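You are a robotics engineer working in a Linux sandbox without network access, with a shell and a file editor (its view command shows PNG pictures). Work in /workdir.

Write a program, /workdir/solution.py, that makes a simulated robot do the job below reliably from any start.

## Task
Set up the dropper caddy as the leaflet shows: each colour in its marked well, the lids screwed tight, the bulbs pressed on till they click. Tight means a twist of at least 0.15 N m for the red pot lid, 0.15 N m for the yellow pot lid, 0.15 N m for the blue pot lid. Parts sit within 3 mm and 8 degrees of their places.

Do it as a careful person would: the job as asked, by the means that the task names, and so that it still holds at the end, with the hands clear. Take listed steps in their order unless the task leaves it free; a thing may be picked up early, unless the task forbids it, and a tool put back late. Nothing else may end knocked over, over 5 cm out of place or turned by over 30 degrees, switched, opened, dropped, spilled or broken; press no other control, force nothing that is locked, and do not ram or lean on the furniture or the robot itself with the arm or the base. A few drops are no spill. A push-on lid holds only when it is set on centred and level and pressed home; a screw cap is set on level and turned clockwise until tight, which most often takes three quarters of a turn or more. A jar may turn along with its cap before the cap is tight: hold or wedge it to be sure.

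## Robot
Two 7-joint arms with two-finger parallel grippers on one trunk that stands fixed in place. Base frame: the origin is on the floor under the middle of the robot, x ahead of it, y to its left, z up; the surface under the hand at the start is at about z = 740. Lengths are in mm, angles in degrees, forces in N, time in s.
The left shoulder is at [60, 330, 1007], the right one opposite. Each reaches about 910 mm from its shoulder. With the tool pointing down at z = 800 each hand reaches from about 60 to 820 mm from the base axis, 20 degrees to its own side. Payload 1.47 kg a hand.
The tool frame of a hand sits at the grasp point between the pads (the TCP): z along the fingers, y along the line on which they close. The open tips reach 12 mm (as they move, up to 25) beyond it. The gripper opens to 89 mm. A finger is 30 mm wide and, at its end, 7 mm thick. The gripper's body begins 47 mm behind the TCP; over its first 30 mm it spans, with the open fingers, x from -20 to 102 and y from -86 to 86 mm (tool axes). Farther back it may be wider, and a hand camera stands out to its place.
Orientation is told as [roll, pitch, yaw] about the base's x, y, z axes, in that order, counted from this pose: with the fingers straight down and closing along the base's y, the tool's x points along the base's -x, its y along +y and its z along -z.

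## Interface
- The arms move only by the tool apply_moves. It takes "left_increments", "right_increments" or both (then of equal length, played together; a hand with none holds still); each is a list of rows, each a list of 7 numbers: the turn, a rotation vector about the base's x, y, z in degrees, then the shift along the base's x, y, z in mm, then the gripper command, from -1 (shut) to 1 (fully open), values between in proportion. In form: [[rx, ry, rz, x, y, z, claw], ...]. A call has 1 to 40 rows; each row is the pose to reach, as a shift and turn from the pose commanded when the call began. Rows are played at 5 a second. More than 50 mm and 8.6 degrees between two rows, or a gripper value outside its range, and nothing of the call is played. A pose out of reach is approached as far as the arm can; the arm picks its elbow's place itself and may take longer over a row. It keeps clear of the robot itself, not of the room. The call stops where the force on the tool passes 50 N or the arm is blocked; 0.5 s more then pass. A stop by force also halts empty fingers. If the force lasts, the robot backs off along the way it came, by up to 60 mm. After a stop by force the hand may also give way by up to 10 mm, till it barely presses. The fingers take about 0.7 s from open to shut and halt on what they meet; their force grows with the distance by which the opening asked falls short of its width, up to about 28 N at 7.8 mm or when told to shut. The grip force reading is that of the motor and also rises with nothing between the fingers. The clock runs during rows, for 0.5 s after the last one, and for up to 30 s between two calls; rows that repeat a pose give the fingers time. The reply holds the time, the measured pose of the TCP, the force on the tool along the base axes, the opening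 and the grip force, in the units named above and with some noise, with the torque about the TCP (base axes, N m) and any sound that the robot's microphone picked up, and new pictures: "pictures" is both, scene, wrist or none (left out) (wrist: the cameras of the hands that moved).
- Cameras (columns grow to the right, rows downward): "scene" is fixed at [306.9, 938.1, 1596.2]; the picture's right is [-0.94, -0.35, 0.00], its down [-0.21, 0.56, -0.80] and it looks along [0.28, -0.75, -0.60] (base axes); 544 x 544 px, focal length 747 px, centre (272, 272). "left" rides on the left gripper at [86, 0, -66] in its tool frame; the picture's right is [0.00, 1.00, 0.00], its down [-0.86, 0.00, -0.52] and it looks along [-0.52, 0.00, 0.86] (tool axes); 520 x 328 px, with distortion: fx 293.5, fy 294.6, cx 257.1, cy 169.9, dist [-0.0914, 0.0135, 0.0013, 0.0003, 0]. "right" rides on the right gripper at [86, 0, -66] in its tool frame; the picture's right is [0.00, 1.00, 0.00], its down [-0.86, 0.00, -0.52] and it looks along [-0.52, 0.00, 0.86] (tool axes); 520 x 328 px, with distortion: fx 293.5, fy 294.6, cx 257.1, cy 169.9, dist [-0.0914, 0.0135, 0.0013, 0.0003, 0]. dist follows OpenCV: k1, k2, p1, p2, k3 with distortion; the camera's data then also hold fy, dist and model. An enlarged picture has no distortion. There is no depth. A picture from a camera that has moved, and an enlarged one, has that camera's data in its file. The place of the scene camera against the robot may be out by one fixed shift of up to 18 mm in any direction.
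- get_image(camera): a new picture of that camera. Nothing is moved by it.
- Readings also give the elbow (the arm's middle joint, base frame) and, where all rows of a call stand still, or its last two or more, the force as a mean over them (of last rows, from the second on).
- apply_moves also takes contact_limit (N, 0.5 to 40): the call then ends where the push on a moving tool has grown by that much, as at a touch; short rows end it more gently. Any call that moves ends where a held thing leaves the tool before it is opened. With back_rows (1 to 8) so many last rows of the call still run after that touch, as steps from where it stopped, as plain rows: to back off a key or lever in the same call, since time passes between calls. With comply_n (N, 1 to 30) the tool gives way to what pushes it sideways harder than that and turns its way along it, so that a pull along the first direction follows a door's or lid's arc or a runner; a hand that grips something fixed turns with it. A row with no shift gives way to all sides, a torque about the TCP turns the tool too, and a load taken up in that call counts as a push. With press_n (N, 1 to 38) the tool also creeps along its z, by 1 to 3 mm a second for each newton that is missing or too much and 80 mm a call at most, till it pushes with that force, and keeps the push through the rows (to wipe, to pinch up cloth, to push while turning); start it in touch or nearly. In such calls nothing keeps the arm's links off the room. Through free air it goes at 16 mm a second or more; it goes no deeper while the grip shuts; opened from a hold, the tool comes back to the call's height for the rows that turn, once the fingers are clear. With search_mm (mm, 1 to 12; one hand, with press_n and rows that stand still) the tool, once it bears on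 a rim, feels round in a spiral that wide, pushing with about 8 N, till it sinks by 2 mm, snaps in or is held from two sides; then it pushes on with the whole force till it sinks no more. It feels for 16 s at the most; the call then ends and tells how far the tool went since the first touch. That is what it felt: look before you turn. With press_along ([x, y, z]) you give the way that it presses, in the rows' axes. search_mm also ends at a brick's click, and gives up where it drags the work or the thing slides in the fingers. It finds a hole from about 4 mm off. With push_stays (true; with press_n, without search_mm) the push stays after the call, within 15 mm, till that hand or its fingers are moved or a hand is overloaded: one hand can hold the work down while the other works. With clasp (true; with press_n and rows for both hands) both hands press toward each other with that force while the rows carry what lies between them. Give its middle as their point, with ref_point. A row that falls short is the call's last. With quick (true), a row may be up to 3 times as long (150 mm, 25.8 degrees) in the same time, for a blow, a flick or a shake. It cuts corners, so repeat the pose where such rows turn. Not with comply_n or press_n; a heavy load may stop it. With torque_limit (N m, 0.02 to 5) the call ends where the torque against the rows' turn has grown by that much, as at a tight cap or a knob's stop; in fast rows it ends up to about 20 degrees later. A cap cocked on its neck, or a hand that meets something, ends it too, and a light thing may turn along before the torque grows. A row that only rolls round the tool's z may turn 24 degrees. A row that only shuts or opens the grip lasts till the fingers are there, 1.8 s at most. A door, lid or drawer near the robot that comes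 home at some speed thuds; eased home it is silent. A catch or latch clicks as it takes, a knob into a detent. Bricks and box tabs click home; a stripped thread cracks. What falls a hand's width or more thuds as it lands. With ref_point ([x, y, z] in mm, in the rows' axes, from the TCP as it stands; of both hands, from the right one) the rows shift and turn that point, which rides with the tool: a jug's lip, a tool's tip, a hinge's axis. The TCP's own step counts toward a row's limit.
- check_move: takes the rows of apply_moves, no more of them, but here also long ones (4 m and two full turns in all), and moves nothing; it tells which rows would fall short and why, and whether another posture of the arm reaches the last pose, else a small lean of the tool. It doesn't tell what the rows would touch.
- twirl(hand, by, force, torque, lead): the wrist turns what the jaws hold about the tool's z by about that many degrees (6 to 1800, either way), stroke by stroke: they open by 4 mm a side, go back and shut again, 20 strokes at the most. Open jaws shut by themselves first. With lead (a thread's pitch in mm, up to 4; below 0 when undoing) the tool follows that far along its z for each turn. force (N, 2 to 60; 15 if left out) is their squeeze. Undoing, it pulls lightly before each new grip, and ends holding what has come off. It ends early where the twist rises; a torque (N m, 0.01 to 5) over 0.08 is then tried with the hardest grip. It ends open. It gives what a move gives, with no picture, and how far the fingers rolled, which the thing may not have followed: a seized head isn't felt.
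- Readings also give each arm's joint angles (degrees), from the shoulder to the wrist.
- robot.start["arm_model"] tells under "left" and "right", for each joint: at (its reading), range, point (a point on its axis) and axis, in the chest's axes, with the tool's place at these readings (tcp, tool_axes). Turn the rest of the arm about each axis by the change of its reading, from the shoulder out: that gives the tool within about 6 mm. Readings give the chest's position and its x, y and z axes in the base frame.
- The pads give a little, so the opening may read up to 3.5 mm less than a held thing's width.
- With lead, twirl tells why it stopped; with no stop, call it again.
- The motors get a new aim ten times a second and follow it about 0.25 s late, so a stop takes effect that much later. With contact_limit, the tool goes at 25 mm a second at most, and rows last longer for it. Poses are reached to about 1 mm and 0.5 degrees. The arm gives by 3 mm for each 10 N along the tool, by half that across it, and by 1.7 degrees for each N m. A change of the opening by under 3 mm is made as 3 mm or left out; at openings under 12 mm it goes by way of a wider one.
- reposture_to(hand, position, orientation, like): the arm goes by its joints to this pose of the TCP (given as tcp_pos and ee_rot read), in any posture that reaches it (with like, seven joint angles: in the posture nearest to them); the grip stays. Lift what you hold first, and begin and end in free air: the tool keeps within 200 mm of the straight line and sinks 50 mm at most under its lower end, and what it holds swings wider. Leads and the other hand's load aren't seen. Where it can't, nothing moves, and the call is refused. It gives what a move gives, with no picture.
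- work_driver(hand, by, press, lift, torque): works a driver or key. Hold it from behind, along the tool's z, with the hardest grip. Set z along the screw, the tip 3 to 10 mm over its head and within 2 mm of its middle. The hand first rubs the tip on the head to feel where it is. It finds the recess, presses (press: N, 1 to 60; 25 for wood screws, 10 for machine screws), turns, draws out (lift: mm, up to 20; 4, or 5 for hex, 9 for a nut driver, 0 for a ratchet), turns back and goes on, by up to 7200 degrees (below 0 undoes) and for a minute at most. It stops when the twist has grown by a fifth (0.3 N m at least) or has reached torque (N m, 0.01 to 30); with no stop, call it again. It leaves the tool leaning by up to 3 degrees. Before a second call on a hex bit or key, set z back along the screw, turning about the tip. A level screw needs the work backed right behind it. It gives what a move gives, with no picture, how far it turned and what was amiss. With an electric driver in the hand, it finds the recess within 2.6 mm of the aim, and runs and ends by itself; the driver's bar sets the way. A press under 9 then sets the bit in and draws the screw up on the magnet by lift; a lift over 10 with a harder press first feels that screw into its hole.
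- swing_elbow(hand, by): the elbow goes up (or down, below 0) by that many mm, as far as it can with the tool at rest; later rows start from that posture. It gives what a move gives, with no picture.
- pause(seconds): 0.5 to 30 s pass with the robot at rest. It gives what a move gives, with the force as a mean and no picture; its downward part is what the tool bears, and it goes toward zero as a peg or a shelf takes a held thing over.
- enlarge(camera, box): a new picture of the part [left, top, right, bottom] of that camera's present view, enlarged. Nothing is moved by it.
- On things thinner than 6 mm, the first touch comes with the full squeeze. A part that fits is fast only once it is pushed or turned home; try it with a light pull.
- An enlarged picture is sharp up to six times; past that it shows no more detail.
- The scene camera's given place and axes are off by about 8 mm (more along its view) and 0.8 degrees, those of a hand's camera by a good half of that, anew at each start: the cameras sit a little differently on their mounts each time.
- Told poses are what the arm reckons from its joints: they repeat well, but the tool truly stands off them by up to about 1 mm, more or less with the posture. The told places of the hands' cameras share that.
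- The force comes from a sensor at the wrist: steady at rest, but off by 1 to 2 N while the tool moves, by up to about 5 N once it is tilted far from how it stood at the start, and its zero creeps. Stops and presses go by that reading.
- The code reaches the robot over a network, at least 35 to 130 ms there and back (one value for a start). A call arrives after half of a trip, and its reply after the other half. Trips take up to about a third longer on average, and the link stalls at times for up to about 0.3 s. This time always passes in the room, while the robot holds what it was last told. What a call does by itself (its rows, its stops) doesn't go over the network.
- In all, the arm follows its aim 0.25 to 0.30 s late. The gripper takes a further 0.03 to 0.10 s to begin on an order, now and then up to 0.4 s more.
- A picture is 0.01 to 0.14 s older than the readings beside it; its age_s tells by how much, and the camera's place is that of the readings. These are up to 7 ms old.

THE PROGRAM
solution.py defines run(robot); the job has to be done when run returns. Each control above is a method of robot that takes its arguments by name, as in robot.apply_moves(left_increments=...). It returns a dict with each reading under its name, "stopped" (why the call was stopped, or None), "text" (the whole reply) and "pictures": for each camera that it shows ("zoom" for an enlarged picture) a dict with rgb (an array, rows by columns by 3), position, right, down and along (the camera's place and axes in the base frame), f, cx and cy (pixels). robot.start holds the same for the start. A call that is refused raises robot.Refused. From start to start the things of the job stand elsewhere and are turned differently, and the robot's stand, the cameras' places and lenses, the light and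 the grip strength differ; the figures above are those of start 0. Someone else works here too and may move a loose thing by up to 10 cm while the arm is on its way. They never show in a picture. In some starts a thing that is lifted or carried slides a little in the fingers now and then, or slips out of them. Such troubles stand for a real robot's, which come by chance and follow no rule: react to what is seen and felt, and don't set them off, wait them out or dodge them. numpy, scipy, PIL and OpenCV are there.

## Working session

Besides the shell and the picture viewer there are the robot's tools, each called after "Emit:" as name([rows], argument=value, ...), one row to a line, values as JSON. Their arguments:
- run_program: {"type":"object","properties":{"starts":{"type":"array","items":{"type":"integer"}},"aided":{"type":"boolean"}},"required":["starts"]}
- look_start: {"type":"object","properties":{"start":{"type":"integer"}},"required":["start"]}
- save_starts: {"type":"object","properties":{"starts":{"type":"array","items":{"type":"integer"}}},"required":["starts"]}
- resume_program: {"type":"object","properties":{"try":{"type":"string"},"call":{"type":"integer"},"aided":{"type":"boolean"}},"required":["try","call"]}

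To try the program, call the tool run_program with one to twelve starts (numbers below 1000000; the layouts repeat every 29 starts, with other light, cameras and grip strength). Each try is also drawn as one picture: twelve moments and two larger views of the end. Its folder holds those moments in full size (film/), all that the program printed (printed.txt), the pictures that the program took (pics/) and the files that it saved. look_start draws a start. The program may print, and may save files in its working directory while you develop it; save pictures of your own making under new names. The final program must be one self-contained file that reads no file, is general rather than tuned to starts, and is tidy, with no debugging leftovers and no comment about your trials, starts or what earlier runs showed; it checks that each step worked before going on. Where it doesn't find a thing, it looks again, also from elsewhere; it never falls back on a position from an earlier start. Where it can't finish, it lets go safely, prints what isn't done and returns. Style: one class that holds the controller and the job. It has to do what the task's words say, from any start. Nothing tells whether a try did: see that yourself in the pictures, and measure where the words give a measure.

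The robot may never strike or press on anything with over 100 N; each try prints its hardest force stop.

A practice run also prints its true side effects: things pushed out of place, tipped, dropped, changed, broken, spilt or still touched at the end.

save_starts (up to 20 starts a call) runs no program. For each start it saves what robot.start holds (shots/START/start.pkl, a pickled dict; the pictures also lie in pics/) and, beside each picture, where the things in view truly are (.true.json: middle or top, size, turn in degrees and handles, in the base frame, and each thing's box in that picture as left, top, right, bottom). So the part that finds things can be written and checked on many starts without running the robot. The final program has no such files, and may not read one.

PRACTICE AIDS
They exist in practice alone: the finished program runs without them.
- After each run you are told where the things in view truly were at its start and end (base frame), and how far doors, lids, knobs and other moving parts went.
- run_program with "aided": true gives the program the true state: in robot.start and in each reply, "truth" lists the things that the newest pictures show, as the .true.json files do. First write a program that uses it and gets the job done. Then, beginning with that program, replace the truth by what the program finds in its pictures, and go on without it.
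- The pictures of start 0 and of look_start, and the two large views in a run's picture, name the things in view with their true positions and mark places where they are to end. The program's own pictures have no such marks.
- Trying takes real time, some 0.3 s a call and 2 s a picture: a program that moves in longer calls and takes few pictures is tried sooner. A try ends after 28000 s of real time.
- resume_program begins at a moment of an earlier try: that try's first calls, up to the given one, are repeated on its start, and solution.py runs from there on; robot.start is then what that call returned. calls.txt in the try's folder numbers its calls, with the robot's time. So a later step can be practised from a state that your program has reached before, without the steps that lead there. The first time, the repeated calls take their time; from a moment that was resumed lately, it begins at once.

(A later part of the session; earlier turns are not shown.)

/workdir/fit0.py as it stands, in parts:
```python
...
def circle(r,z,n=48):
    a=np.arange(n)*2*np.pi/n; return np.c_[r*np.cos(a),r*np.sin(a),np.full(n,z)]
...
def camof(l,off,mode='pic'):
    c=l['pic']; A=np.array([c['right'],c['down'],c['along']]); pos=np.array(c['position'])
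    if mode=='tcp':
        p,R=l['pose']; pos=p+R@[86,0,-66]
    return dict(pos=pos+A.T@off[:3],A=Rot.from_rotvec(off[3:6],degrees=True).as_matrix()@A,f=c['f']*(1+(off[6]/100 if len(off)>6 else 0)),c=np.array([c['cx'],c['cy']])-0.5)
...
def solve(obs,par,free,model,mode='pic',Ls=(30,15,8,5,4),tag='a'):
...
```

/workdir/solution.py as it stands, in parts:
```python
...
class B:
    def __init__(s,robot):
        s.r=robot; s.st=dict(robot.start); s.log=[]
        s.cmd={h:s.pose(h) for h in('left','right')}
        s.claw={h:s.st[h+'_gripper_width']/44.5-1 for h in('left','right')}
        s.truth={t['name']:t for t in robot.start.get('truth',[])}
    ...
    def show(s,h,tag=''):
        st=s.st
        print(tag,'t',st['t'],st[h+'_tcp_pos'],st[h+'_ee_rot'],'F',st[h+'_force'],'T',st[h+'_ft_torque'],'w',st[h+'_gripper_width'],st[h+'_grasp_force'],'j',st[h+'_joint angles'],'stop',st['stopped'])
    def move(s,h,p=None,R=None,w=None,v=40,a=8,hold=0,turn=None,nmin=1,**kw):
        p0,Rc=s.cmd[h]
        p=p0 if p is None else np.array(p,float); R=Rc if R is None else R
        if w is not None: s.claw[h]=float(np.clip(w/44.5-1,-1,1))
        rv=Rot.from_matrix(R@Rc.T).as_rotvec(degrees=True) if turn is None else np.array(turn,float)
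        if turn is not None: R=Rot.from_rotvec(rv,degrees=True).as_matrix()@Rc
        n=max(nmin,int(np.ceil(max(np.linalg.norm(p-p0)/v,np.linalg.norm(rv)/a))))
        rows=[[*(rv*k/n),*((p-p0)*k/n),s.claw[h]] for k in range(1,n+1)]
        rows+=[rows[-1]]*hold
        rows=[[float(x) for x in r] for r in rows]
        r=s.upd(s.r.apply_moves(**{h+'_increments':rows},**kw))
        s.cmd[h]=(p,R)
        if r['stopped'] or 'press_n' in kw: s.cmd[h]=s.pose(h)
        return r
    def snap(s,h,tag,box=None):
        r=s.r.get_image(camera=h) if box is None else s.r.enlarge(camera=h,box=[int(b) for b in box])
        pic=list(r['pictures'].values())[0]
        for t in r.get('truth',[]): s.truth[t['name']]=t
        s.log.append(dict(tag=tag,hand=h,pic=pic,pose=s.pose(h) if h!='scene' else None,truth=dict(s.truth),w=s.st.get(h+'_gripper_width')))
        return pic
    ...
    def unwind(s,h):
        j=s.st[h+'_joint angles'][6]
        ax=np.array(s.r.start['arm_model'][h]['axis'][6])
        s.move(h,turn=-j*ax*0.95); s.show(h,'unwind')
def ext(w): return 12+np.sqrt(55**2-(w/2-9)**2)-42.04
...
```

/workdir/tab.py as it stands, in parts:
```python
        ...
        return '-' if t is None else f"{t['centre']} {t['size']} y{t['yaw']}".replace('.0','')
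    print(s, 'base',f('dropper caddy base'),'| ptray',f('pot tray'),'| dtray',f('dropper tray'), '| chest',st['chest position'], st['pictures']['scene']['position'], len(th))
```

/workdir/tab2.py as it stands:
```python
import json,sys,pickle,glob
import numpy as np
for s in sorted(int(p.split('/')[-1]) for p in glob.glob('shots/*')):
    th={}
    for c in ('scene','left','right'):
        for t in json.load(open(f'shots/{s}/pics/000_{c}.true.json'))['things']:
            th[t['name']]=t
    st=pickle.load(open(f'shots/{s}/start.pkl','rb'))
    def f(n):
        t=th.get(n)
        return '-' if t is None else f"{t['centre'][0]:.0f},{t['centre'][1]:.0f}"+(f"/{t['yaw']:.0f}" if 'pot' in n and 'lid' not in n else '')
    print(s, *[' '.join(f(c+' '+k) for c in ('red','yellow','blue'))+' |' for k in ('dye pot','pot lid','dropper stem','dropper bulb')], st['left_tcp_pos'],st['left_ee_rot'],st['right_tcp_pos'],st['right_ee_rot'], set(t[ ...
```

View /workdir/v/a.png

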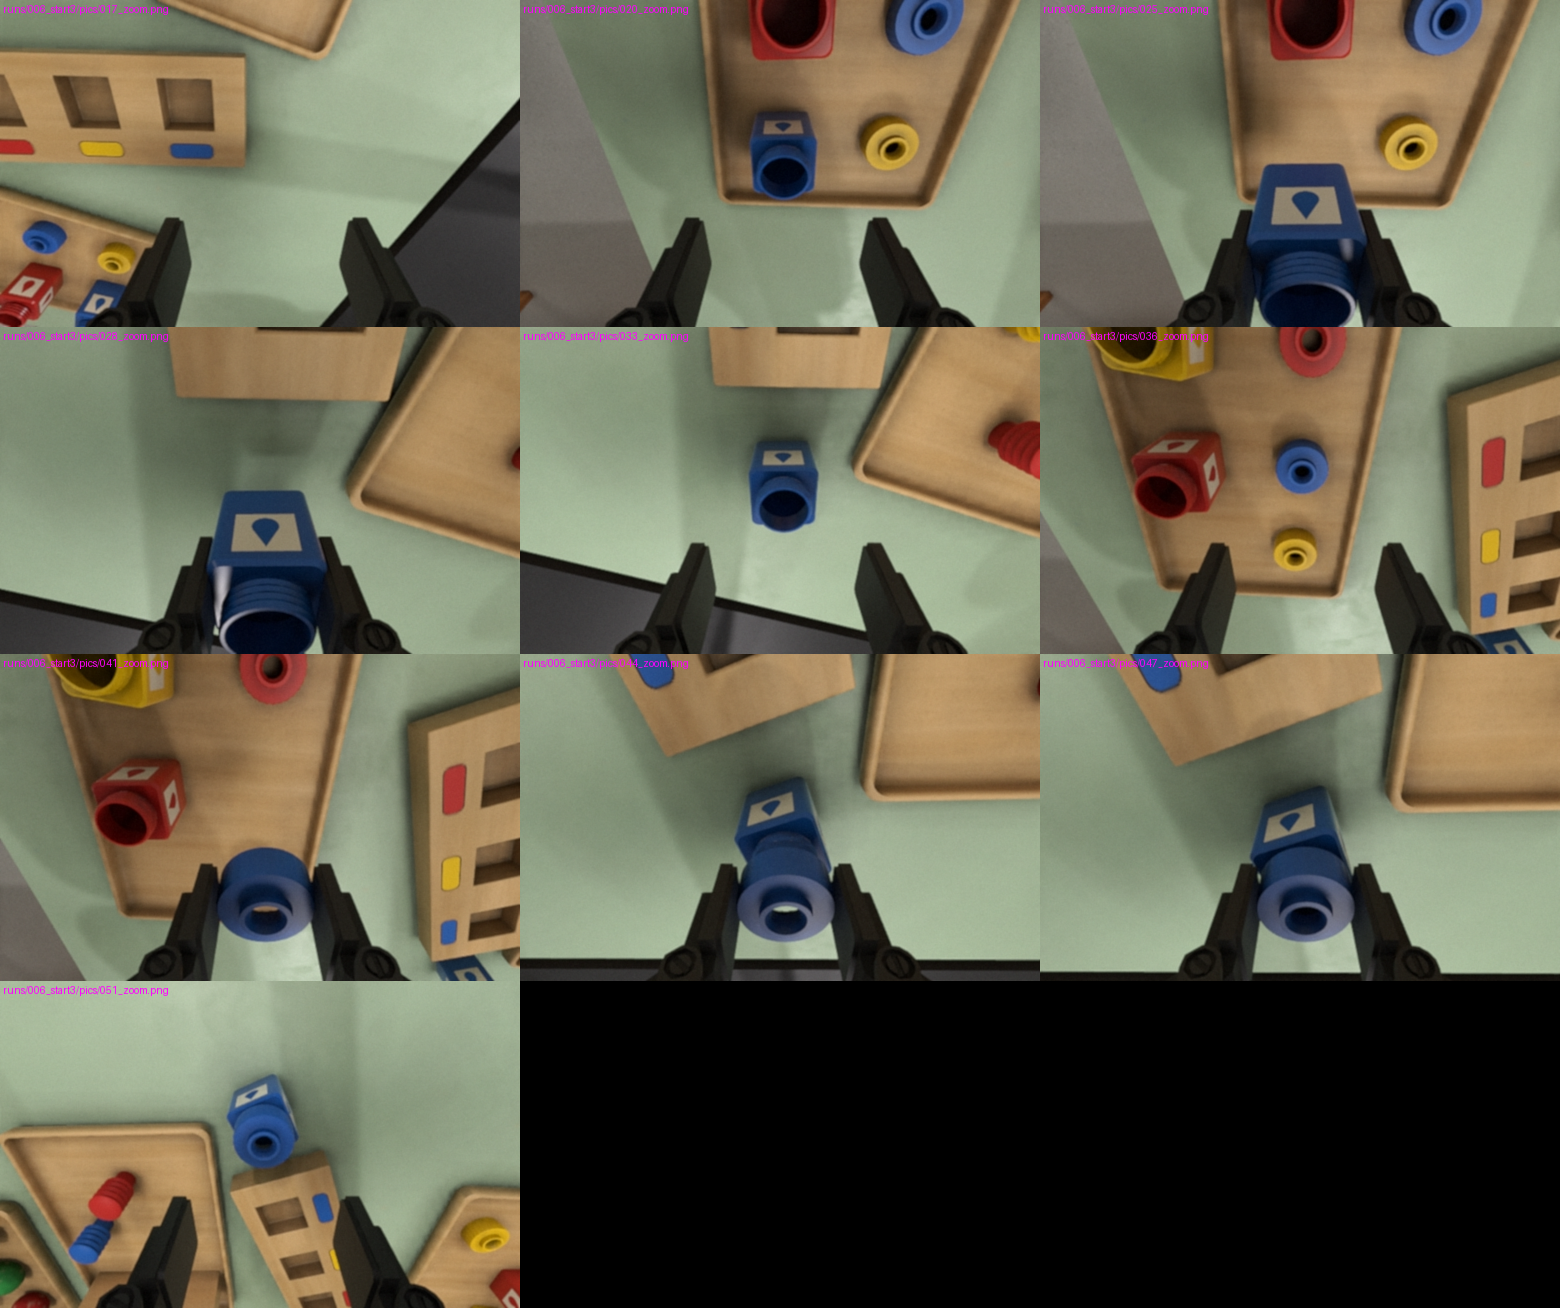

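```bash
cd /workdir
cat > core.py <<'EOF'
"""Sets up the dropper caddy: pots into their wells, then lids, stems and bulbs.

Lengths are in mm and angles in degrees. Everything is located by fitting the outline of its
model to the colour edges in the pictures of the hand cameras.
"""
from types import SimpleNamespace

import cv2
import numpy as np
from scipy.ndimage import distance_transform_edt, map_coordinates
from scipy.spatial.transform import Rotation

COLOURS = ("red", "yellow", "blue")
HANDS = ("left", "right")
UP = np.array([0.0, 0.0, 1.0])

TABLE = 740.0
TRAY_FLOOR = TABLE + 5.0
RACK_TOP = TABLE + 75.0
CADDY_TOP = TABLE + 32.0
WELL_PITCH, WELL_Y, MARK_Y = 85.5, 10.0, -33.5


def turn(axis, angle):
    return Rotation.from_euler(axis, angle, degrees=True).as_matrix()


def rotation(vector):
    return Rotation.from_rotvec(vector, degrees=True).as_matrix()


def rotvec(matrix):
    return Rotation.from_matrix(matrix).as_rotvec(degrees=True)


def wrap(angle, period=360.0):
    return (angle + period / 2) % period - period / 2


def bearing(vector):
    return float(np.degrees(np.arctan2(vector[1], vector[0])))


def tool_axes(heading, lean=0.0):
    """A tool that points down, its camera toward heading and its fingers leaning that way."""
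    return turn("z", heading) @ turn("y", -lean) @ np.diag([1.0, -1.0, -1.0])


def lathe(*profile):
    """Points on circles about z, given as (radius, height)."""
    a = np.linspace(0, 2 * np.pi, 40, endpoint=False)
    return np.vstack([np.c_[r * np.cos(a), r * np.sin(a), np.full(40, z)] for r, z in profile])


def slab(half_x, half_y, corner, heights, centre=(0.0, 0.0)):
    """Points on a rounded rectangle, repeated at each height."""
    a = np.radians(np.concatenate([np.linspace(q, q + 90, 6) for q in (0, 90, 180, 270)]))
    x = centre[0] + np.repeat([1, -1, -1, 1], 6) * (half_x - corner) + corner * np.cos(a)
    y = centre[1] + np.repeat([1, 1, -1, -1], 6) * (half_y - corner) + corner * np.sin(a)
    return np.vstack([np.c_[x, y, np.full(24, z)] for z in heights])


# Each shape is a list of convex pieces with their paint; None stands for the part's own colour.
SHAPES = {
    "pot": [(None, np.vstack([slab(22, 22, 5.5, (1.5, 52.5)), slab(20.5, 20.5, 4, (0, 54.5))])),
            (None, lathe((17.2, 54.5), (17.2, 68)))],
    "lid": [(None, lathe((21.4, 0), (21.4, 16.5))), (None, lathe((11.5, 16.5), (11.5, 22)))],
    "stem": [(None, lathe((10.3, 0), (10.3, 13.5))),
             ("white", lathe((6, 13.5), (6, 25), (4.5, 27)))],
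    "bulb": [(None, lathe((10.2, 0), (10.2, 17))),
             (None, lathe((15.1, 17.5), (15.1, 44.5), (10.5, 48), (4.5, 49)))],
    "caddy": [("wood", slab(135, 50, 1, (-32, 0)))]
    + [(c, slab(20.1, 7.5, 6.4, (0,), ((k - 1) * WELL_PITCH, MARK_Y))) for k, c in enumerate(COLOURS)]
    + [("shade", slab(22.9, 22.9, 0.3, (0,), (k * WELL_PITCH, WELL_Y))) for k in (-1, 0, 1)],
}

# How freely a fit may shift (mm) and turn (degrees) a thing, along and about three axes.
STANDING = (30, 30, 0.01, 0.01, 0.01, 20)
LOOSE = (30, 30, 10, 8, 8, 20)
GRIPPED = (8, 1, 8, 1, 10, 1)


class CaddyJob:
    """The controller of the two arms, their cameras, and the job."""

    def __init__(self, robot):
        self.robot = robot
        self.state = dict(robot.start)
        self.opening = {h: self.state[h + "_gripper_width"] for h in HANDS}
        self.lens, self.mount, self.mount_error, self.shoulder, self.wrist_sign = {}, {}, {}, {}, {}
        for hand in HANDS:
            picture, arm = robot.start["pictures"][hand], robot.start["arm_model"][hand]
            p, R = self.pose(hand)
            axes = np.array([picture["right"], picture["down"], picture["along"]])
            self.lens[hand] = picture
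            self.mount[hand] = (R.T @ (picture["position"] - p), axes @ R)
            self.mount_error[hand] = np.zeros(6)
            self.shoulder[hand] = np.add(self.state["chest position"], arm["point"][0])
            self.wrist_sign[hand] = -np.sign(np.dot(arm["axis"][6], R[:, 2]))
        self.things = {}
        self.held = {h: None for h in HANDS}

    # ------------------------------------------------------------------ arms

    def call(self, control, **arguments):
        reply = getattr(self.robot, control)(**arguments)
        self.state.update(reply)
        return reply

    def pose(self, hand):
        R = Rotation.from_euler("xyz", self.state[hand + "_ee_rot"], degrees=True).as_matrix()
        return np.array(self.state[hand + "_tcp_pos"], float), R @ np.diag([-1.0, 1.0, -1.0])

    def width(self, hand):
        return self.state[hand + "_gripper_width"]

    @staticmethod
    def fingertip(width):
        """How far the tips stand out beyond the TCP: they swing forward as they close."""
        return float(np.sqrt(55.0 ** 2 - (width / 2 - 9) ** 2) - 30.0)

    def outward(self, hand, p):
        return bearing(np.asarray(p) - self.shoulder[hand])

    def spare_reach(self, hand, p, R):
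        """By how much the arm could still stretch at this pose; p may be an array of points."""
        d = np.asarray(p) - 247.0 * R[:, 2] - self.shoulder[hand]
        along = d @ R[:, 2]
        across = np.sqrt(np.maximum((d * d).sum(-1) - along ** 2, 0))
        return 649.0 - np.hypot(across - 76.0, along)

    def legs(self, hand, waypoints, step):
        """Poses along the waypoints. The wrist turns the way that keeps off its joint's stop."""
        p, R = self.pose(hand)
        wound = self.outward(hand, p) + self.wrist_sign[hand] * self.state[hand + "_joint angles"][6]
        heading = wound + wrap(self.heading(R) - wound)
        poses = []
        for q, S in waypoints:
            goal = self.outward(hand, q) + wrap(self.heading(S) - self.outward(hand, q))
            if abs(wrap(goal - heading)) < 15:
                goal = heading + wrap(goal - heading)
            level = turn("z", -heading) @ R
            swing = rotvec(turn("z", -goal) @ S @ level.T)
            angle = np.hypot(goal - heading, np.linalg.norm(swing)) + 0.4 * min(
                abs(goal - heading), np.linalg.norm(swing))
            count = int(np.ceil(max(np.linalg.norm(q - p) / step, angle / 8.0, 1e-3)))
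            for t in np.arange(1, count + 1) / count:
                poses.append((p + t * (q - p),
                              turn("z", heading + t * (goal - heading)) @ rotation(t * swing) @ level))
            p, R, heading = q, S, goal
        return poses

    @staticmethod
    def heading(R):
        return bearing(np.cross(UP, R[:, 1]))

    def move(self, hand, *waypoints, step=40.0, rest=0, **options):
        """Moves through waypoints (position, axes), step mm a row. Returns why it stopped early."""
        poses = self.legs(hand, waypoints or [self.pose(hand)], step)
        poses += poses[-1:] * rest
        claw = float(np.clip(self.opening[hand] / 44.5 - 1, -1, 1))
        p, R = self.pose(hand)
        for first in range(0, len(poses), 40):
            rows = [[*map(float, rotvec(S @ R.T)), *map(float, q - p), claw]
                    for q, S in poses[first:first + 40]]
            reply = self.call("apply_moves", **{hand + "_increments": rows}, **options)
            if reply["stopped"]:
                return reply["stopped"]
            p, R = poses[first + len(rows) - 1]
        return None

    def jaws(self, hand, opening):
        self.opening[hand] = opening
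        self.move(hand, rest=1)

    # ------------------------------------------------------------------ pictures

    def snap(self, hand, around=None, size=60.0):
        """An undistorted picture: the whole view, or a field of that half size around a point."""
        lens = self.lens[hand]
        rows, columns = lens["rgb"].shape[:2]
        box = [0, 0, columns, rows]
        if around is not None:
            p, R = self.pose(hand)
            x, y, z = self.mount[hand][1] @ (R.T @ (around - p) - self.mount[hand][0])
            half = np.array([columns, rows]) * min(size * lens["f"] / z / rows, 0.5)
            centre = np.array([lens["cx"], lens["cy"]]) + lens["f"] * np.array([x, y]) / z
            centre = np.clip(centre, half, np.array([columns, rows]) - half)
            box = [int(round(v)) for v in (*(centre - half), *(centre + half))]
        picture = self.robot.enlarge(camera=hand, box=box)["pictures"]["zoom"]
        axes = np.array([picture["right"], picture["down"], picture["along"]])
        left, _, right = np.linalg.svd(axes.T @ self.mount[hand][1])
        return SimpleNamespace(
            hand=hand, rgb=cv2.GaussianBlur(picture["rgb"].astype(np.float32), (0, 0), 0.6),
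            f=picture["f"], centre=np.array([picture["cx"], picture["cy"]]) - 0.5,
            p=self.pose(hand)[0], R=left @ right, width=self.width(hand))

    def camera(self, view):
        """Place and axes (right, down, along as rows) of the camera, with its mount corrected."""
        place, axes = self.mount[view.hand]
        error = self.mount_error[view.hand]
        axes = axes @ view.R.T
        return view.p + view.R @ place + axes.T @ error[:3], rotation(error[3:]) @ axes

    def project(self, view, points):
        place, axes = self.camera(view)
        local = (points - place) @ axes.T
        return view.centre + view.f * local[:, :2] / np.maximum(local[:, 2:], 1.0), local

    def on_plane(self, view, pixel, height):
        place, axes = self.camera(view)
        ray = axes.T @ np.append((pixel - view.centre) / view.f, 1.0)
        return place + ray * (height - place[2]) / min(ray[2], -1e-3)

    @staticmethod
    def tint(rgb, paint):
        """Positive where the pixels have this paint, whatever their brightness."""
        r, g, b = np.moveaxis(np.log(rgb + 5.0), -1, 0)
        warm, lime = r - g, g - b
        if paint == "red":
            return np.minimum(warm - lime - 0.25, warm - 0.42)
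        if paint == "yellow":
            return np.minimum(np.minimum(lime - 1.25 * warm - 0.38, lime - 0.52), warm)
        if paint == "blue":
            return -lime - 0.2
        if paint == "wood":
            return warm - 0.07
        if paint == "table":
            return np.minimum(np.minimum(0.03 - warm, warm + 0.3),
                              np.minimum(lime - warm - 0.14, g - np.log(45.0)))
        return np.minimum(0.15 - np.hypot(warm - 0.03, lime - 0.06), g - np.log(55.0))

    # ------------------------------------------------------------------ model fitting

    @staticmethod
    def thing(kind, colour, p, R=None):
        return SimpleNamespace(kind=kind, colour=colour, p=np.array(p, float),
                               R=np.eye(3) if R is None else R, match=0.0, seen=0.0)

    def fingers(self, view):
        """The two fingers as convex pieces in the base frame."""
        tip, inner = self.fingertip(view.width), view.width / 2
        corners = np.array([(x, inner + y, z) for x in (-17, 17) for y, z in (
            (-1, tip + 1), (9, tip + 1), (-1, -40), (16, tip - 12), (38, -25), (38, -40))])
        return [view.p + (corners * [1, side, 1]) @ view.R.T for side in (1, -1)]

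    def hull(self, view, points):
        """The outline of a convex piece in the picture: corners, their points, outward normals."""
        pixels, local = self.project(view, points)
        order = cv2.convexHull(pixels.astype(np.float32), returnPoints=False).ravel()
        sides = np.roll(pixels[order], -1, axis=0) - pixels[order]
        lengths = np.linalg.norm(sides, axis=1) + 1e-9
        return SimpleNamespace(pixels=pixels[order], points=points[order], lengths=lengths,
                               normals=sides[:, ::-1] * [1, -1] / lengths[:, None],
                               distance=np.linalg.norm(local.mean(0)), ahead=local[:, 2].min() > 15)

    def outlines(self, view, things, others, with_fingers):
        """Yields (index of the thing, paint, points, normals, count before any were hidden)."""
        pieces = [(k, thing, paint or thing.colour, self.hull(view, thing.p + points @ thing.R.T))
                  for k, thing in enumerate([*things, *others]) for paint, points in SHAPES[thing.kind]]
        covers = [(thing, paint, hull) for _, thing, paint, hull in pieces
                  if thing.kind != "caddy" and hull.ahead]
        if with_fingers:
            covers += [(None, "black", self.hull(view, points)) for points in self.fingers(view)]
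        caddy = self.things.get(("caddy", None))
        for k, thing, paint, hull in pieces:
            if k >= len(things) or not hull.ahead:
                continue
            ends = np.cumsum(hull.lengths)
            count = int(np.clip(ends[-1] / 3, 8, 120))
            way = (np.arange(count) + 0.5) * ends[-1] / count
            side = np.searchsorted(ends, way)
            back = ((ends[side] - way) / hull.lengths[side])[:, None]
            points = hull.points[side] * back + hull.points[(side + 1) % len(ends)] * (1 - back)
            pixels, normals = self.project(view, points)[0], hull.normals[side]
            keep = ((pixels > 5) & (pixels < np.array(view.rgb.shape[1::-1]) - 6)).all(1)
            own = np.ones(count, bool)
            for owner, other_paint, cover in covers:
                if cover is not hull and (other_paint == paint or cover.distance < hull.distance
                                          or thing.kind == "caddy"):
                    gap = ((pixels + normals)[:, None] - cover.pixels) * cover.normals
                    clear = gap.sum(-1).max(1) > (0.5 if owner is thing else 3.0)
                    keep &= clear
                    own &= clear | (owner is not thing)
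            if caddy is not None and thing.kind != "caddy":
                keep &= ~(np.abs((points - caddy.p) @ caddy.R + [0, 0, 20]) < [135, 50, 22]).all(1)
            yield k, paint, points[keep], normals[keep], own.sum()

    def edges(self, view, pixels, normals, paint, radius):
        """How far out along each normal the paint ends, in pixels; NaN where no edge is near."""
        t = np.arange(-np.ceil(radius) - 3, np.ceil(radius) + 3.1, 0.5)
        line = pixels[:, None] + t[:, None] * normals[:, None]
        rgb = np.stack([map_coordinates(view.rgb[..., c], [line[..., 1], line[..., 0]], order=1,
                                        mode="nearest") for c in range(3)], -1)
        if paint == "shade":
            rise = np.gradient(np.log(rgb.sum(-1) + 10), axis=1)[:, 6:-6]
            at, found = rise.argmax(1) + 6, rise.max(1) > 0.02
        else:
            inside = self.tint(rgb, paint) > 0
            leaves = (inside[:, :-1] & ~inside[:, 1:])[:, 6:-6]
            at, found = np.where(leaves, np.abs(t[6:-7]), np.inf).argmin(1) + 6, leaves.any(1)
        window = rgb[np.arange(len(at))[:, None], at[:, None] + np.arange(-6, 7)]
        inner, outer = window[:, :2].mean(1, keepdims=True), window[:, -2:].mean(1, keepdims=True)
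        share = ((window - outer) * (inner - outer)).sum(-1) / (((inner - outer) ** 2).sum(-1) + 1e-6)
        return np.where(found, t[at] - 3.25 + 0.5 * np.clip(share, 0, 1).sum(1), np.nan)

    def fit(self, views, things, freedom, axes=np.eye(3), others=(), mount=False, with_fingers=True,
            radii=(12, 7, 4, 2.5, 1.5)):
        """Moves the things (and with mount, the camera) till their outlines lie on the edges.

        Leaves in each thing the share of its outline in view (seen) and the share of that
        which lies on an edge (match).
        """
        prior = 1 / np.concatenate([np.tile(freedom, len(things)),
                                    (5, 5, 5, 0.7, 0.7, 0.7) if mount else [1e-4] * 6]) ** 2
        moved = np.zeros(len(prior))
        for radius in radii:
            rows, gaps, scales = [np.zeros((0, len(prior)))], [[]], [[]]
            tally = np.zeros((len(things), 3))
            for view in views:
                camera_axes = self.camera(view)[1]
                for k, paint, points, normals, count in self.outlines(view, things, others, with_fingers):
                    tally[k, 1:] += len(points), count
                    if not len(points):
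                        continue
                    pixels, local = self.project(view, points)
                    per_mm = view.f / local[:, 2].mean()
                    gap = self.edges(view, pixels, normals, paint, min(max(radius * per_mm, 2), 40))
                    tally[k, 0] += (np.abs(gap) < max(1.0, 0.7 * per_mm)).sum()
                    slope = np.c_[normals, -(normals * local[:, :2]).sum(1) / local[:, 2]]
                    slope *= view.f / local[:, 2:]
                    shift = slope @ camera_axes
                    row = np.zeros((len(points), len(prior)))
                    row[:, 6 * k:6 * k + 3] = shift @ axes
                    row[:, 6 * k + 3:6 * k + 6] = np.radians(np.cross(points - things[k].p, shift)) @ axes
                    row[:, -6:] = np.c_[-slope, np.radians(np.cross(local, slope))]
                    good = np.isfinite(gap)
                    rows.append(row[good])
                    gaps.append(gap[good])
                    scales.append(np.full(good.sum(), max(0.6, 0.3 * radius * per_mm)))
            rows, gaps, scales = np.vstack(rows), np.concatenate(gaps), np.concatenate(scales)
            change = np.zeros(len(prior))
            for _ in range(4):
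                weight = 0.3 / (1 + ((gaps - rows @ change) / scales) ** 2)
                change = np.linalg.solve((rows.T * weight) @ rows + np.diag(prior),
                                         (rows.T * weight) @ gaps - prior * moved)
            moved += change
            for k, thing in enumerate(things):
                thing.p = thing.p + axes @ change[6 * k:6 * k + 3]
                thing.R = rotation(axes @ change[6 * k + 3:6 * k + 6]) @ thing.R
                thing.match = tally[k, 0] / max(tally[k, 1], 1)
                thing.seen = tally[k, 1] / max(tally[k, 2], 1)
            if mount:
                self.mount_error[views[0].hand] += change[-6:]

    def blobs(self, view, colour):
        """Yields the middle and the area of each patch of that colour, holes included."""
        mask = (self.tint(view.rgb, colour) > 0).astype(np.uint8)
        for contour in cv2.findContours(mask, cv2.RETR_EXTERNAL, cv2.CHAIN_APPROX_SIMPLE)[0]:
            m = cv2.moments(cv2.convexHull(contour))
            if m["m00"] > 25:
                yield np.array([m["m10"], m["m01"]]) / m["m00"], m["m00"]

    def candidates(self, view, kind, colour, height, attitudes):
        """Fits of a part, its origin at that height, to every patch of about the right size."""
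        painted = np.vstack([points for paint, points in SHAPES[kind] if paint is None])
        found = []
        for middle, area in self.blobs(view, colour):
            for R in attitudes:
                offset = R @ painted.mean(0)
                part = self.thing(kind, colour, self.on_plane(view, middle, height + offset[2]) - offset, R)
                outline = self.hull(view, part.p + painted @ R.T).pixels.astype(np.float32)
                if 0.55 < area / (cv2.contourArea(outline) + 1) < 1.7:
                    self.fit([view], [part], STANDING)
                    found.append(part)
        return found

    def caddy_candidates(self, view):
        """Fits of the caddy to every pair of colour patches that lie as its marks do."""
        marks = [(k, self.on_plane(view, middle, CADDY_TOP)) for k, colour in enumerate(COLOURS)
                 for middle, _ in self.blobs(view, colour)]
        found = []
        for i, a in marks:
            for j, b in marks:
                if i < j and abs(np.linalg.norm(b - a) / (j - i) - WELL_PITCH) < 9:
                    R = turn("z", bearing(b - a))
                    middle = (a + b) / 2 - R @ [((i + j) / 2 - 1) * WELL_PITCH, MARK_Y, 0]
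                    found.append(self.thing("caddy", None, middle, R))
                    self.fit([view], found[-1:], STANDING)
        return found
EOF
cat > devlib.py <<'EOF'
import pickle, numpy as np, cv2, json, types
def draw(job,view,things,others=(),scale=1.5,fingers=True):
    im=cv2.resize(np.clip(view.rgb,0,255).astype(np.uint8)[...,::-1],None,fx=scale,fy=scale)
    for k,paint,pts,n,c in job.outlines(view,things,others,fingers):
        if len(pts):
            for q in job.project(view,pts)[0]: cv2.circle(im,tuple(np.round((q+.5)*scale-.5).astype(int)),1 if scale>1.4 else 0,(255,0,255),-1)
    return im
def sheet(ims,cols,out):
    h=max(i.shape[0] for i in ims);w=max(i.shape[1] for i in ims);rows=-(-len(ims)//cols)
    M=np.zeros((h*rows,w*cols,3),np.uint8)
    for k,i in enumerate(ims): M[k//cols*h:k//cols*h+i.shape[0],k%cols*w:k%cols*w+i.shape[1]]=i
    cv2.imwrite(out,M)
def truth(s):
    th={}
    for c in ('scene','left','right'):
        for t in json.load(open(f'/workdir/shots/{s}/pics/000_{c}.true.json'))['things']: th[t['name']]=t
    return th
NAME={'pot':'dye pot','lid':'pot lid','stem':'dropper stem','bulb':'dropper bulb'}
def tname(kind,colour): return 'dropper caddy base' if kind=='caddy' else colour+' '+NAME[kind]
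def startjob(cls,s):
    return cls(types.SimpleNamespace(start=pickle.load(open(f'/workdir/shots/{s}/start.pkl','rb'))))
def startview(job,h):
    pic=job.lens[h];K=np.array([[pic['f'],0,pic['cx']-.5],[0,pic['fy'],pic['cy']-.5],[0,0,1]]);K2=np.array([[263.4,0,256.4],[0,263.4,170.2],[0,0,1]])
    im=cv2.undistort(pic['rgb'],K,np.array(pic['dist']),None,K2);p,R=job.pose(h)
    return types.SimpleNamespace(hand=h,rgb=cv2.GaussianBlur(im.astype(np.float32),(0,0),.6),f=263.4,centre=K2[:2,2],p=p,R=R,width=88.8)
EOF
cat > t1.py <<'EOF'
from core import *; from devlib import *
import time
t0=time.time()
for s in range(20):
    job=startjob(CaddyJob,s);T=truth(s);out=[]
    for h,kinds in(('left',('pot','lid')),('right',('stem','bulb'))):
        v=startview(job,h)
        for kind in kinds+('caddy',):
            o=[]
            for c in (COLOURS if kind!='caddy' else [None]):
                C=job.caddy_candidates(v) if kind=='caddy' else job.candidates(v,kind,c,RACK_TOP if kind=='stem' else TRAY_FLOOR,[turn('z',a) for a in((0,30,60) if kind=='pot' else (0,))])
                tp=np.array(T[tname(kind,c)]['centre'][:2])
                good=[x.match for x in C if np.linalg.norm(x.p[:2]-tp)<15]; bad=[x.match for x in C if np.linalg.norm(x.p[:2]-tp)>=15 and x.seen>.5]
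                o.append('%2d/%2d'%(99*max(good+[0]),99*max(bad+[0])))
            out.append(kind+' '+' '.join(o))
    print(s,' | '.join(out))
print(time.time()-t0)
EOF
python3 t1.py
```

```text
0 pot 55/ 0 55/ 0 52/ 0 | lid 90/ 0 81/28 68/ 0 | caddy  0/13 | stem  0/20 64/30  0/ 0 | bulb 99/43 99/31 99/39 | caddy 77/16
1 pot 59/ 0 70/ 0 61/ 0 | lid 99/ 0 95/19 99/ 0 | caddy 89/13 | stem 82/49 70/15 94/49 | bulb 99/ 0 99/28 99/34 | caddy 76/13
2 pot 72/ 0 90/20 53/ 0 | lid 99/31 93/18 95/23 | caddy 83/12 | stem 74/24 70/36  0/53 | bulb 99/36 99/30 99/36 | caddy 47/11
3 pot 53/ 0 66/ 0 56/ 0 | lid 99/29 99/42 99/ 0 | caddy 95/ 9 | stem 81/49 73/34 85/54 | bulb 99/35 99/34 99/34 | caddy 68/15
4 pot 75/ 0 71/ 0 74/ 0 | lid 99/ 0 95/ 0 99/ 0 | caddy 91/13 | stem  0/64  0/ 0  0/63 | bulb 99/26  0/45  0/31 | caddy  0/28
5 pot 55/ 0 65/ 0 53/ 0 | lid 99/ 0 89/ 0 99/ 0 | caddy 95/13 | stem 72/19 66/41 93/53 | bulb  0/25 99/28 99/32 | caddy 81/ 8
6 pot 73/ 0 61/ 0 77/ 0 | lid 99/ 0 96/ 0 99/ 0 | caddy 74/ 8 | stem 72/11 70/42  0/40 | bulb 99/ 0 94/40 99/34 | caddy 73/12
7 pot 65/ 0 60/ 0 75/ 0 | lid 99/ 0 95/ 0 99/ 0 | caddy 90/ 8 | stem  0/38  0/33  0/43 | bulb  0/95  0/45  0/36 | caddy  0/25
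8 pot 60/ 0 57/ 0 45/ 0 | lid 99/ 0 92/ 0 95/ 0 | caddy 80/13 | stem 70/11 74/27 75/ 0 | bulb 99/28 99/34 99/34 | caddy 97/22
9 pot 55/ 0 76/ 0 57/ 0 | lid 99/ 0 99/ 0 99/ 0 | caddy 58/10 | stem  0/59  0/51  0/57 | bulb 99/37 99/40 99/38 | caddy  0/16
10 pot  0/ 0  0/ 0  0/ 0 | lid  0/ 0  0/ 0  0/ 0 | caddy  0/ 0 | stem  0/ 0 74/41 86/20 | bulb 99/43 91/30 99/37 | caddy 95/11
11 pot 37/ 0 64/ 0 45/ 0 | lid 95/ 0 71/32 60/36 | caddy 38/12 | stem 78/52 66/34 67/41 | bulb 91/33 88/39 99/32 | caddy 92/12
12 pot 80/ 0 84/ 0 64/ 0 | lid 99/27 99/28 99/ 0 | caddy 91/13 | stem 66/52 66/40  0/55 | bulb 99/36 99/38 99/34 | caddy 98/15
13 pot 45/ 0 52/ 0 55/ 0 | lid 84/29 95/43 94/27 | caddy 48/ 9 | stem  0/31  0/34  0/45 | bulb  0/87  0/42  0/99 | caddy  0/21
14 pot 99/ 0  0/ 0 70/ 0 | lid  0/ 0  0/ 0  0/ 0 | caddy  0/ 0 | stem 72/14 70/34 79/33 | bulb 99/ 0 99/37 99/38 | caddy 87/14
15 pot 57/ 0 64/ 0 44/ 0 | lid 99/ 0 87/22 95/ 0 | caddy 69/12 | stem  0/38  0/56  0/55 | bulb 99/41 73/43 99/40 | caddy  0/12
16 pot 55/ 0 67/ 0 51/ 0 | lid 99/ 0 81/ 0 93/ 0 | caddy 74/12 | stem 82/53 70/45 59/51 | bulb 99/26 99/25 99/49 | caddy 77/13
17 pot 99/ 0 76/ 0 66/ 0 | lid 99/ 0 92/ 0 91/ 0 | caddy 98/13 | stem 82/49 74/40 76/52 | bulb 99/40 99/36 99/38 | caddy 63/13
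18 pot 69/ 0 83/24 55/ 0 | lid 99/22 99/18 99/22 | caddy 90/11 | stem  0/ 0 70/39  0/54 | bulb 99/49 99/36 99/38 | caddy 95/13
19 pot 77/ 0 61/75 83/ 0 | lid 99/ 0 99/ 0 99/ 0 | caddy 95/10 | stem  0/ 0  0/49  0/16 | bulb  0/ 0  0/31  0/40 | caddy  0/ 9
10.502516746520996
```

```bash
cd /workdir; cat > job1.py <<'EOF'

    # ------------------------------------------------------------------ finding things

    def rise(self, hand, height):
        p, R = self.pose(hand)
        return np.array([p[0], p[1], max(p[2], height)]), R

    def travel(self, hand, p, R, height, **options):
        """Up to that height of the TCP, across, and down to the pose."""
        return self.move(hand, self.rise(hand, height), (np.array([p[0], p[1], max(p[2], height)]), R),
                         (np.asarray(p, float), R), rest=1, **options)

    def park(self, hand):
        p = np.array([370.0, 1.5 * self.shoulder[hand][1], 1010.0])
        self.travel(hand, p, tool_axes(0), 980)

    def overview(self, hand, x, y, height=380.0):
        """A picture straight down onto this place of the table."""
        R = tool_axes(0, 28)
        p = np.array([x, y, TABLE + height]) - R @ self.mount[hand][0]
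        while self.spare_reach(hand, p, R) < 20:
            p += 0.03 * (self.shoulder[hand] - p) * [1, 1, 0]
        self.travel(hand, p, R, 960)
        return self.snap(hand)

    def recognise(self, view, kind, colour):
        """The best fit of this thing, standing, anywhere in the view; None if there is none."""
        if kind == "caddy":
            found = self.caddy_candidates(view)
        else:
            yaws = (0, 30, 60) if kind == "pot" else (0,)
            found = self.candidates(view, kind, colour, RACK_TOP if kind == "stem" else TRAY_FLOOR,
                                    [turn("z", yaw) for yaw in yaws])
        found = [t for t in found if t.match > 0.55 and t.seen > 0.5]
        if kind == "lid":
            found = [t for t in found if t.p[1] > -100]
        elif kind != "caddy":
            found = [t for t in found if t.p[1] > -520]
        return max(found, key=lambda t: t.match, default=None)

    def survey(self, hand, wanted, places):
        """Looks from one place after another till all wanted things are seen. Returns the views."""
        views, missing = [], set(wanted)
        for place in places:
            views.append(self.overview(hand, *place))
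            for key in sorted(missing, key=str):
                thing = self.recognise(views[-1], *key)
                if thing is not None:
                    self.things[key] = thing
                    missing.remove(key)
            if not missing:
                break
        return views

    def calibrate(self, hand, views, keys):
        """Finds how the camera truly sits on the hand from views of the same things all round."""
        things = [self.things[key] for key in keys if key in self.things]
        nearest = min((t for t in things if t.kind != "caddy"),
                      key=lambda t: np.linalg.norm((t.p - self.shoulder[hand])[:2]))
        p = np.array([*nearest.p[:2], TABLE + 165])
        views = list(views)
        for heading in (-85, 0, 85):
            self.travel(hand, p, tool_axes(self.outward(hand, p) + heading), p[2])
            views.append(self.snap(hand))
        self.fit(views, things, STANDING, mount=True, radii=(18, 14, 10, 7, 4, 2.5, 1.5, 1.5))
        return views
EOF
cat > dev.py <<'EOF'


import pickle as _pk, time as _tm
_NAME={'pot':'dye pot','lid':'pot lid','stem':'dropper stem','bulb':'dropper bulb'}
class Dev(CaddyJob):
    def __init__(s,robot):
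        s.truth={t['name']:t for t in robot.start.get('truth',[])}; s.views=[]; s.out=open('trace.txt','w'); s.n=0
        super().__init__(robot)
        real=robot
        class Tap:
            Refused=real.Refused; start=real.start
            def __getattr__(_,name):
                def f(**kw):
                    r=getattr(real,name)(**kw); s.n+=1
                    for t in r.get('truth',[]) or []: s.truth[t['name']]=t
                    if name not in('enlarge','get_image','check_move'):
                        h=kw.get('hand') or ('left' if 'left_increments' in kw else 'right')
                        o={k:v for k,v in kw.items() if 'increments' not in k and k!='hand'}
                        ex=[l for l in r['text'].split('\n') if not l.startswith(('left_','right_','t:','chest','left joints','right joints'))]
                        s.log(f"#{s.n} {name[:5]} {h[0]} t={r['t']} p={r[h+'_tcp_pos']} r={r[h+'_ee_rot']} F={r.get(h+'_mean force',r[h+'_force'])} T={r[h+'_ft_torque']} w={r[h+'_gripper_width']} g={r[h+'_grasp_force']} j7={r[h+'_joint angles'][6]} {o or ''} {' | '.join(ex)[:260]}")
                    return r
                return f
        s.robot=Tap()
    def log(s,*a): print(*a,file=s.out,flush=True)
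    def snap(s,hand,*a,**k):
        v=super().snap(hand,*a,**k)
        d=dict(vars(v)); d['rgb']=np.round(v.rgb).astype(np.uint8); d.update(n=s.n,truth=dict(s.truth),err=s.mount_error[hand].copy(),things={k:dict(vars(t)) for k,t in s.things.items()})
        v.n=s.n; s.views.append(d); s.log(f'#{s.n} snap {hand} view {len(s.views)-1}')
        return v
    def tr(s,t):
        T=s.truth.get('dropper caddy base' if t.kind=='caddy' else t.colour+' '+_NAME[t.kind])
        return '' if T is None else f" true {T['centre'][:2]} z{T['foot_top_z']} yaw {T['yaw']} tilt {T['tilt']}"
    def txt(s,t): return f"{t.colour or ''} {t.kind} {np.round(t.p,1).tolist()} yaw {bearing(t.R[:,0]):.1f} tilt {np.degrees(np.arccos(min(1,t.R[2,2]))):.1f} match {t.match:.2f} seen {t.seen:.2f}"+s.tr(t)
    def fit(s,views,things,*a,**k):
        super().fit(views,things,*a,**k)
        if not getattr(s,'quiet',0):
            for t in things: s.log('   fit',s.txt(t))
            if k.get('mount'): s.log('   mount',np.round(s.mount_error[views[0].hand],2))
    def candidates(s,*a,**k):
        s.quiet=1; r=super().candidates(*a,**k); s.quiet=0
        for t in sorted(r,key=lambda t:-t.match)[:2]:
            if t.match>.4: s.log('   cand',s.txt(t))
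        return r
    def caddy_candidates(s,*a,**k):
        s.quiet=1; r=super().caddy_candidates(*a,**k); s.quiet=0
        for t in sorted(r,key=lambda t:-t.match)[:1]: s.log('   cand',s.txt(t))
        return r
    def dump(s): _pk.dump(dict(views=s.views,mount=s.mount,err=s.mount_error,things={k:dict(vars(t)) for k,t in s.things.items()}),open('views.pkl','wb'))
EOF
cat > e3.py <<'EOF'

def run(robot):
    j=Dev(robot)
    try:
        j.park('right')
        L=[(k,c) for k in('pot','lid') for c in COLOURS]+[('caddy',None)]
        v=j.survey('left',L,[(610,280),(580,40),(500,380),(700,300)])
        v.append(j.overview('left',*(j.things['caddy',None].p[:2]-[70,0])))
        j.calibrate('left',v,L); j.park('left')
        Rr=[(k,c) for k in('stem','bulb') for c in COLOURS]+[('caddy',None)]
        v=j.survey('right',Rr,[(630,-190),(580,0),(500,-300),(700,-250)])
        j.calibrate('right',v,Rr)
    finally: j.dump()
EOF
cat core.py job1.py dev.py e3.py > solution.py
```

```text
(no output)
```

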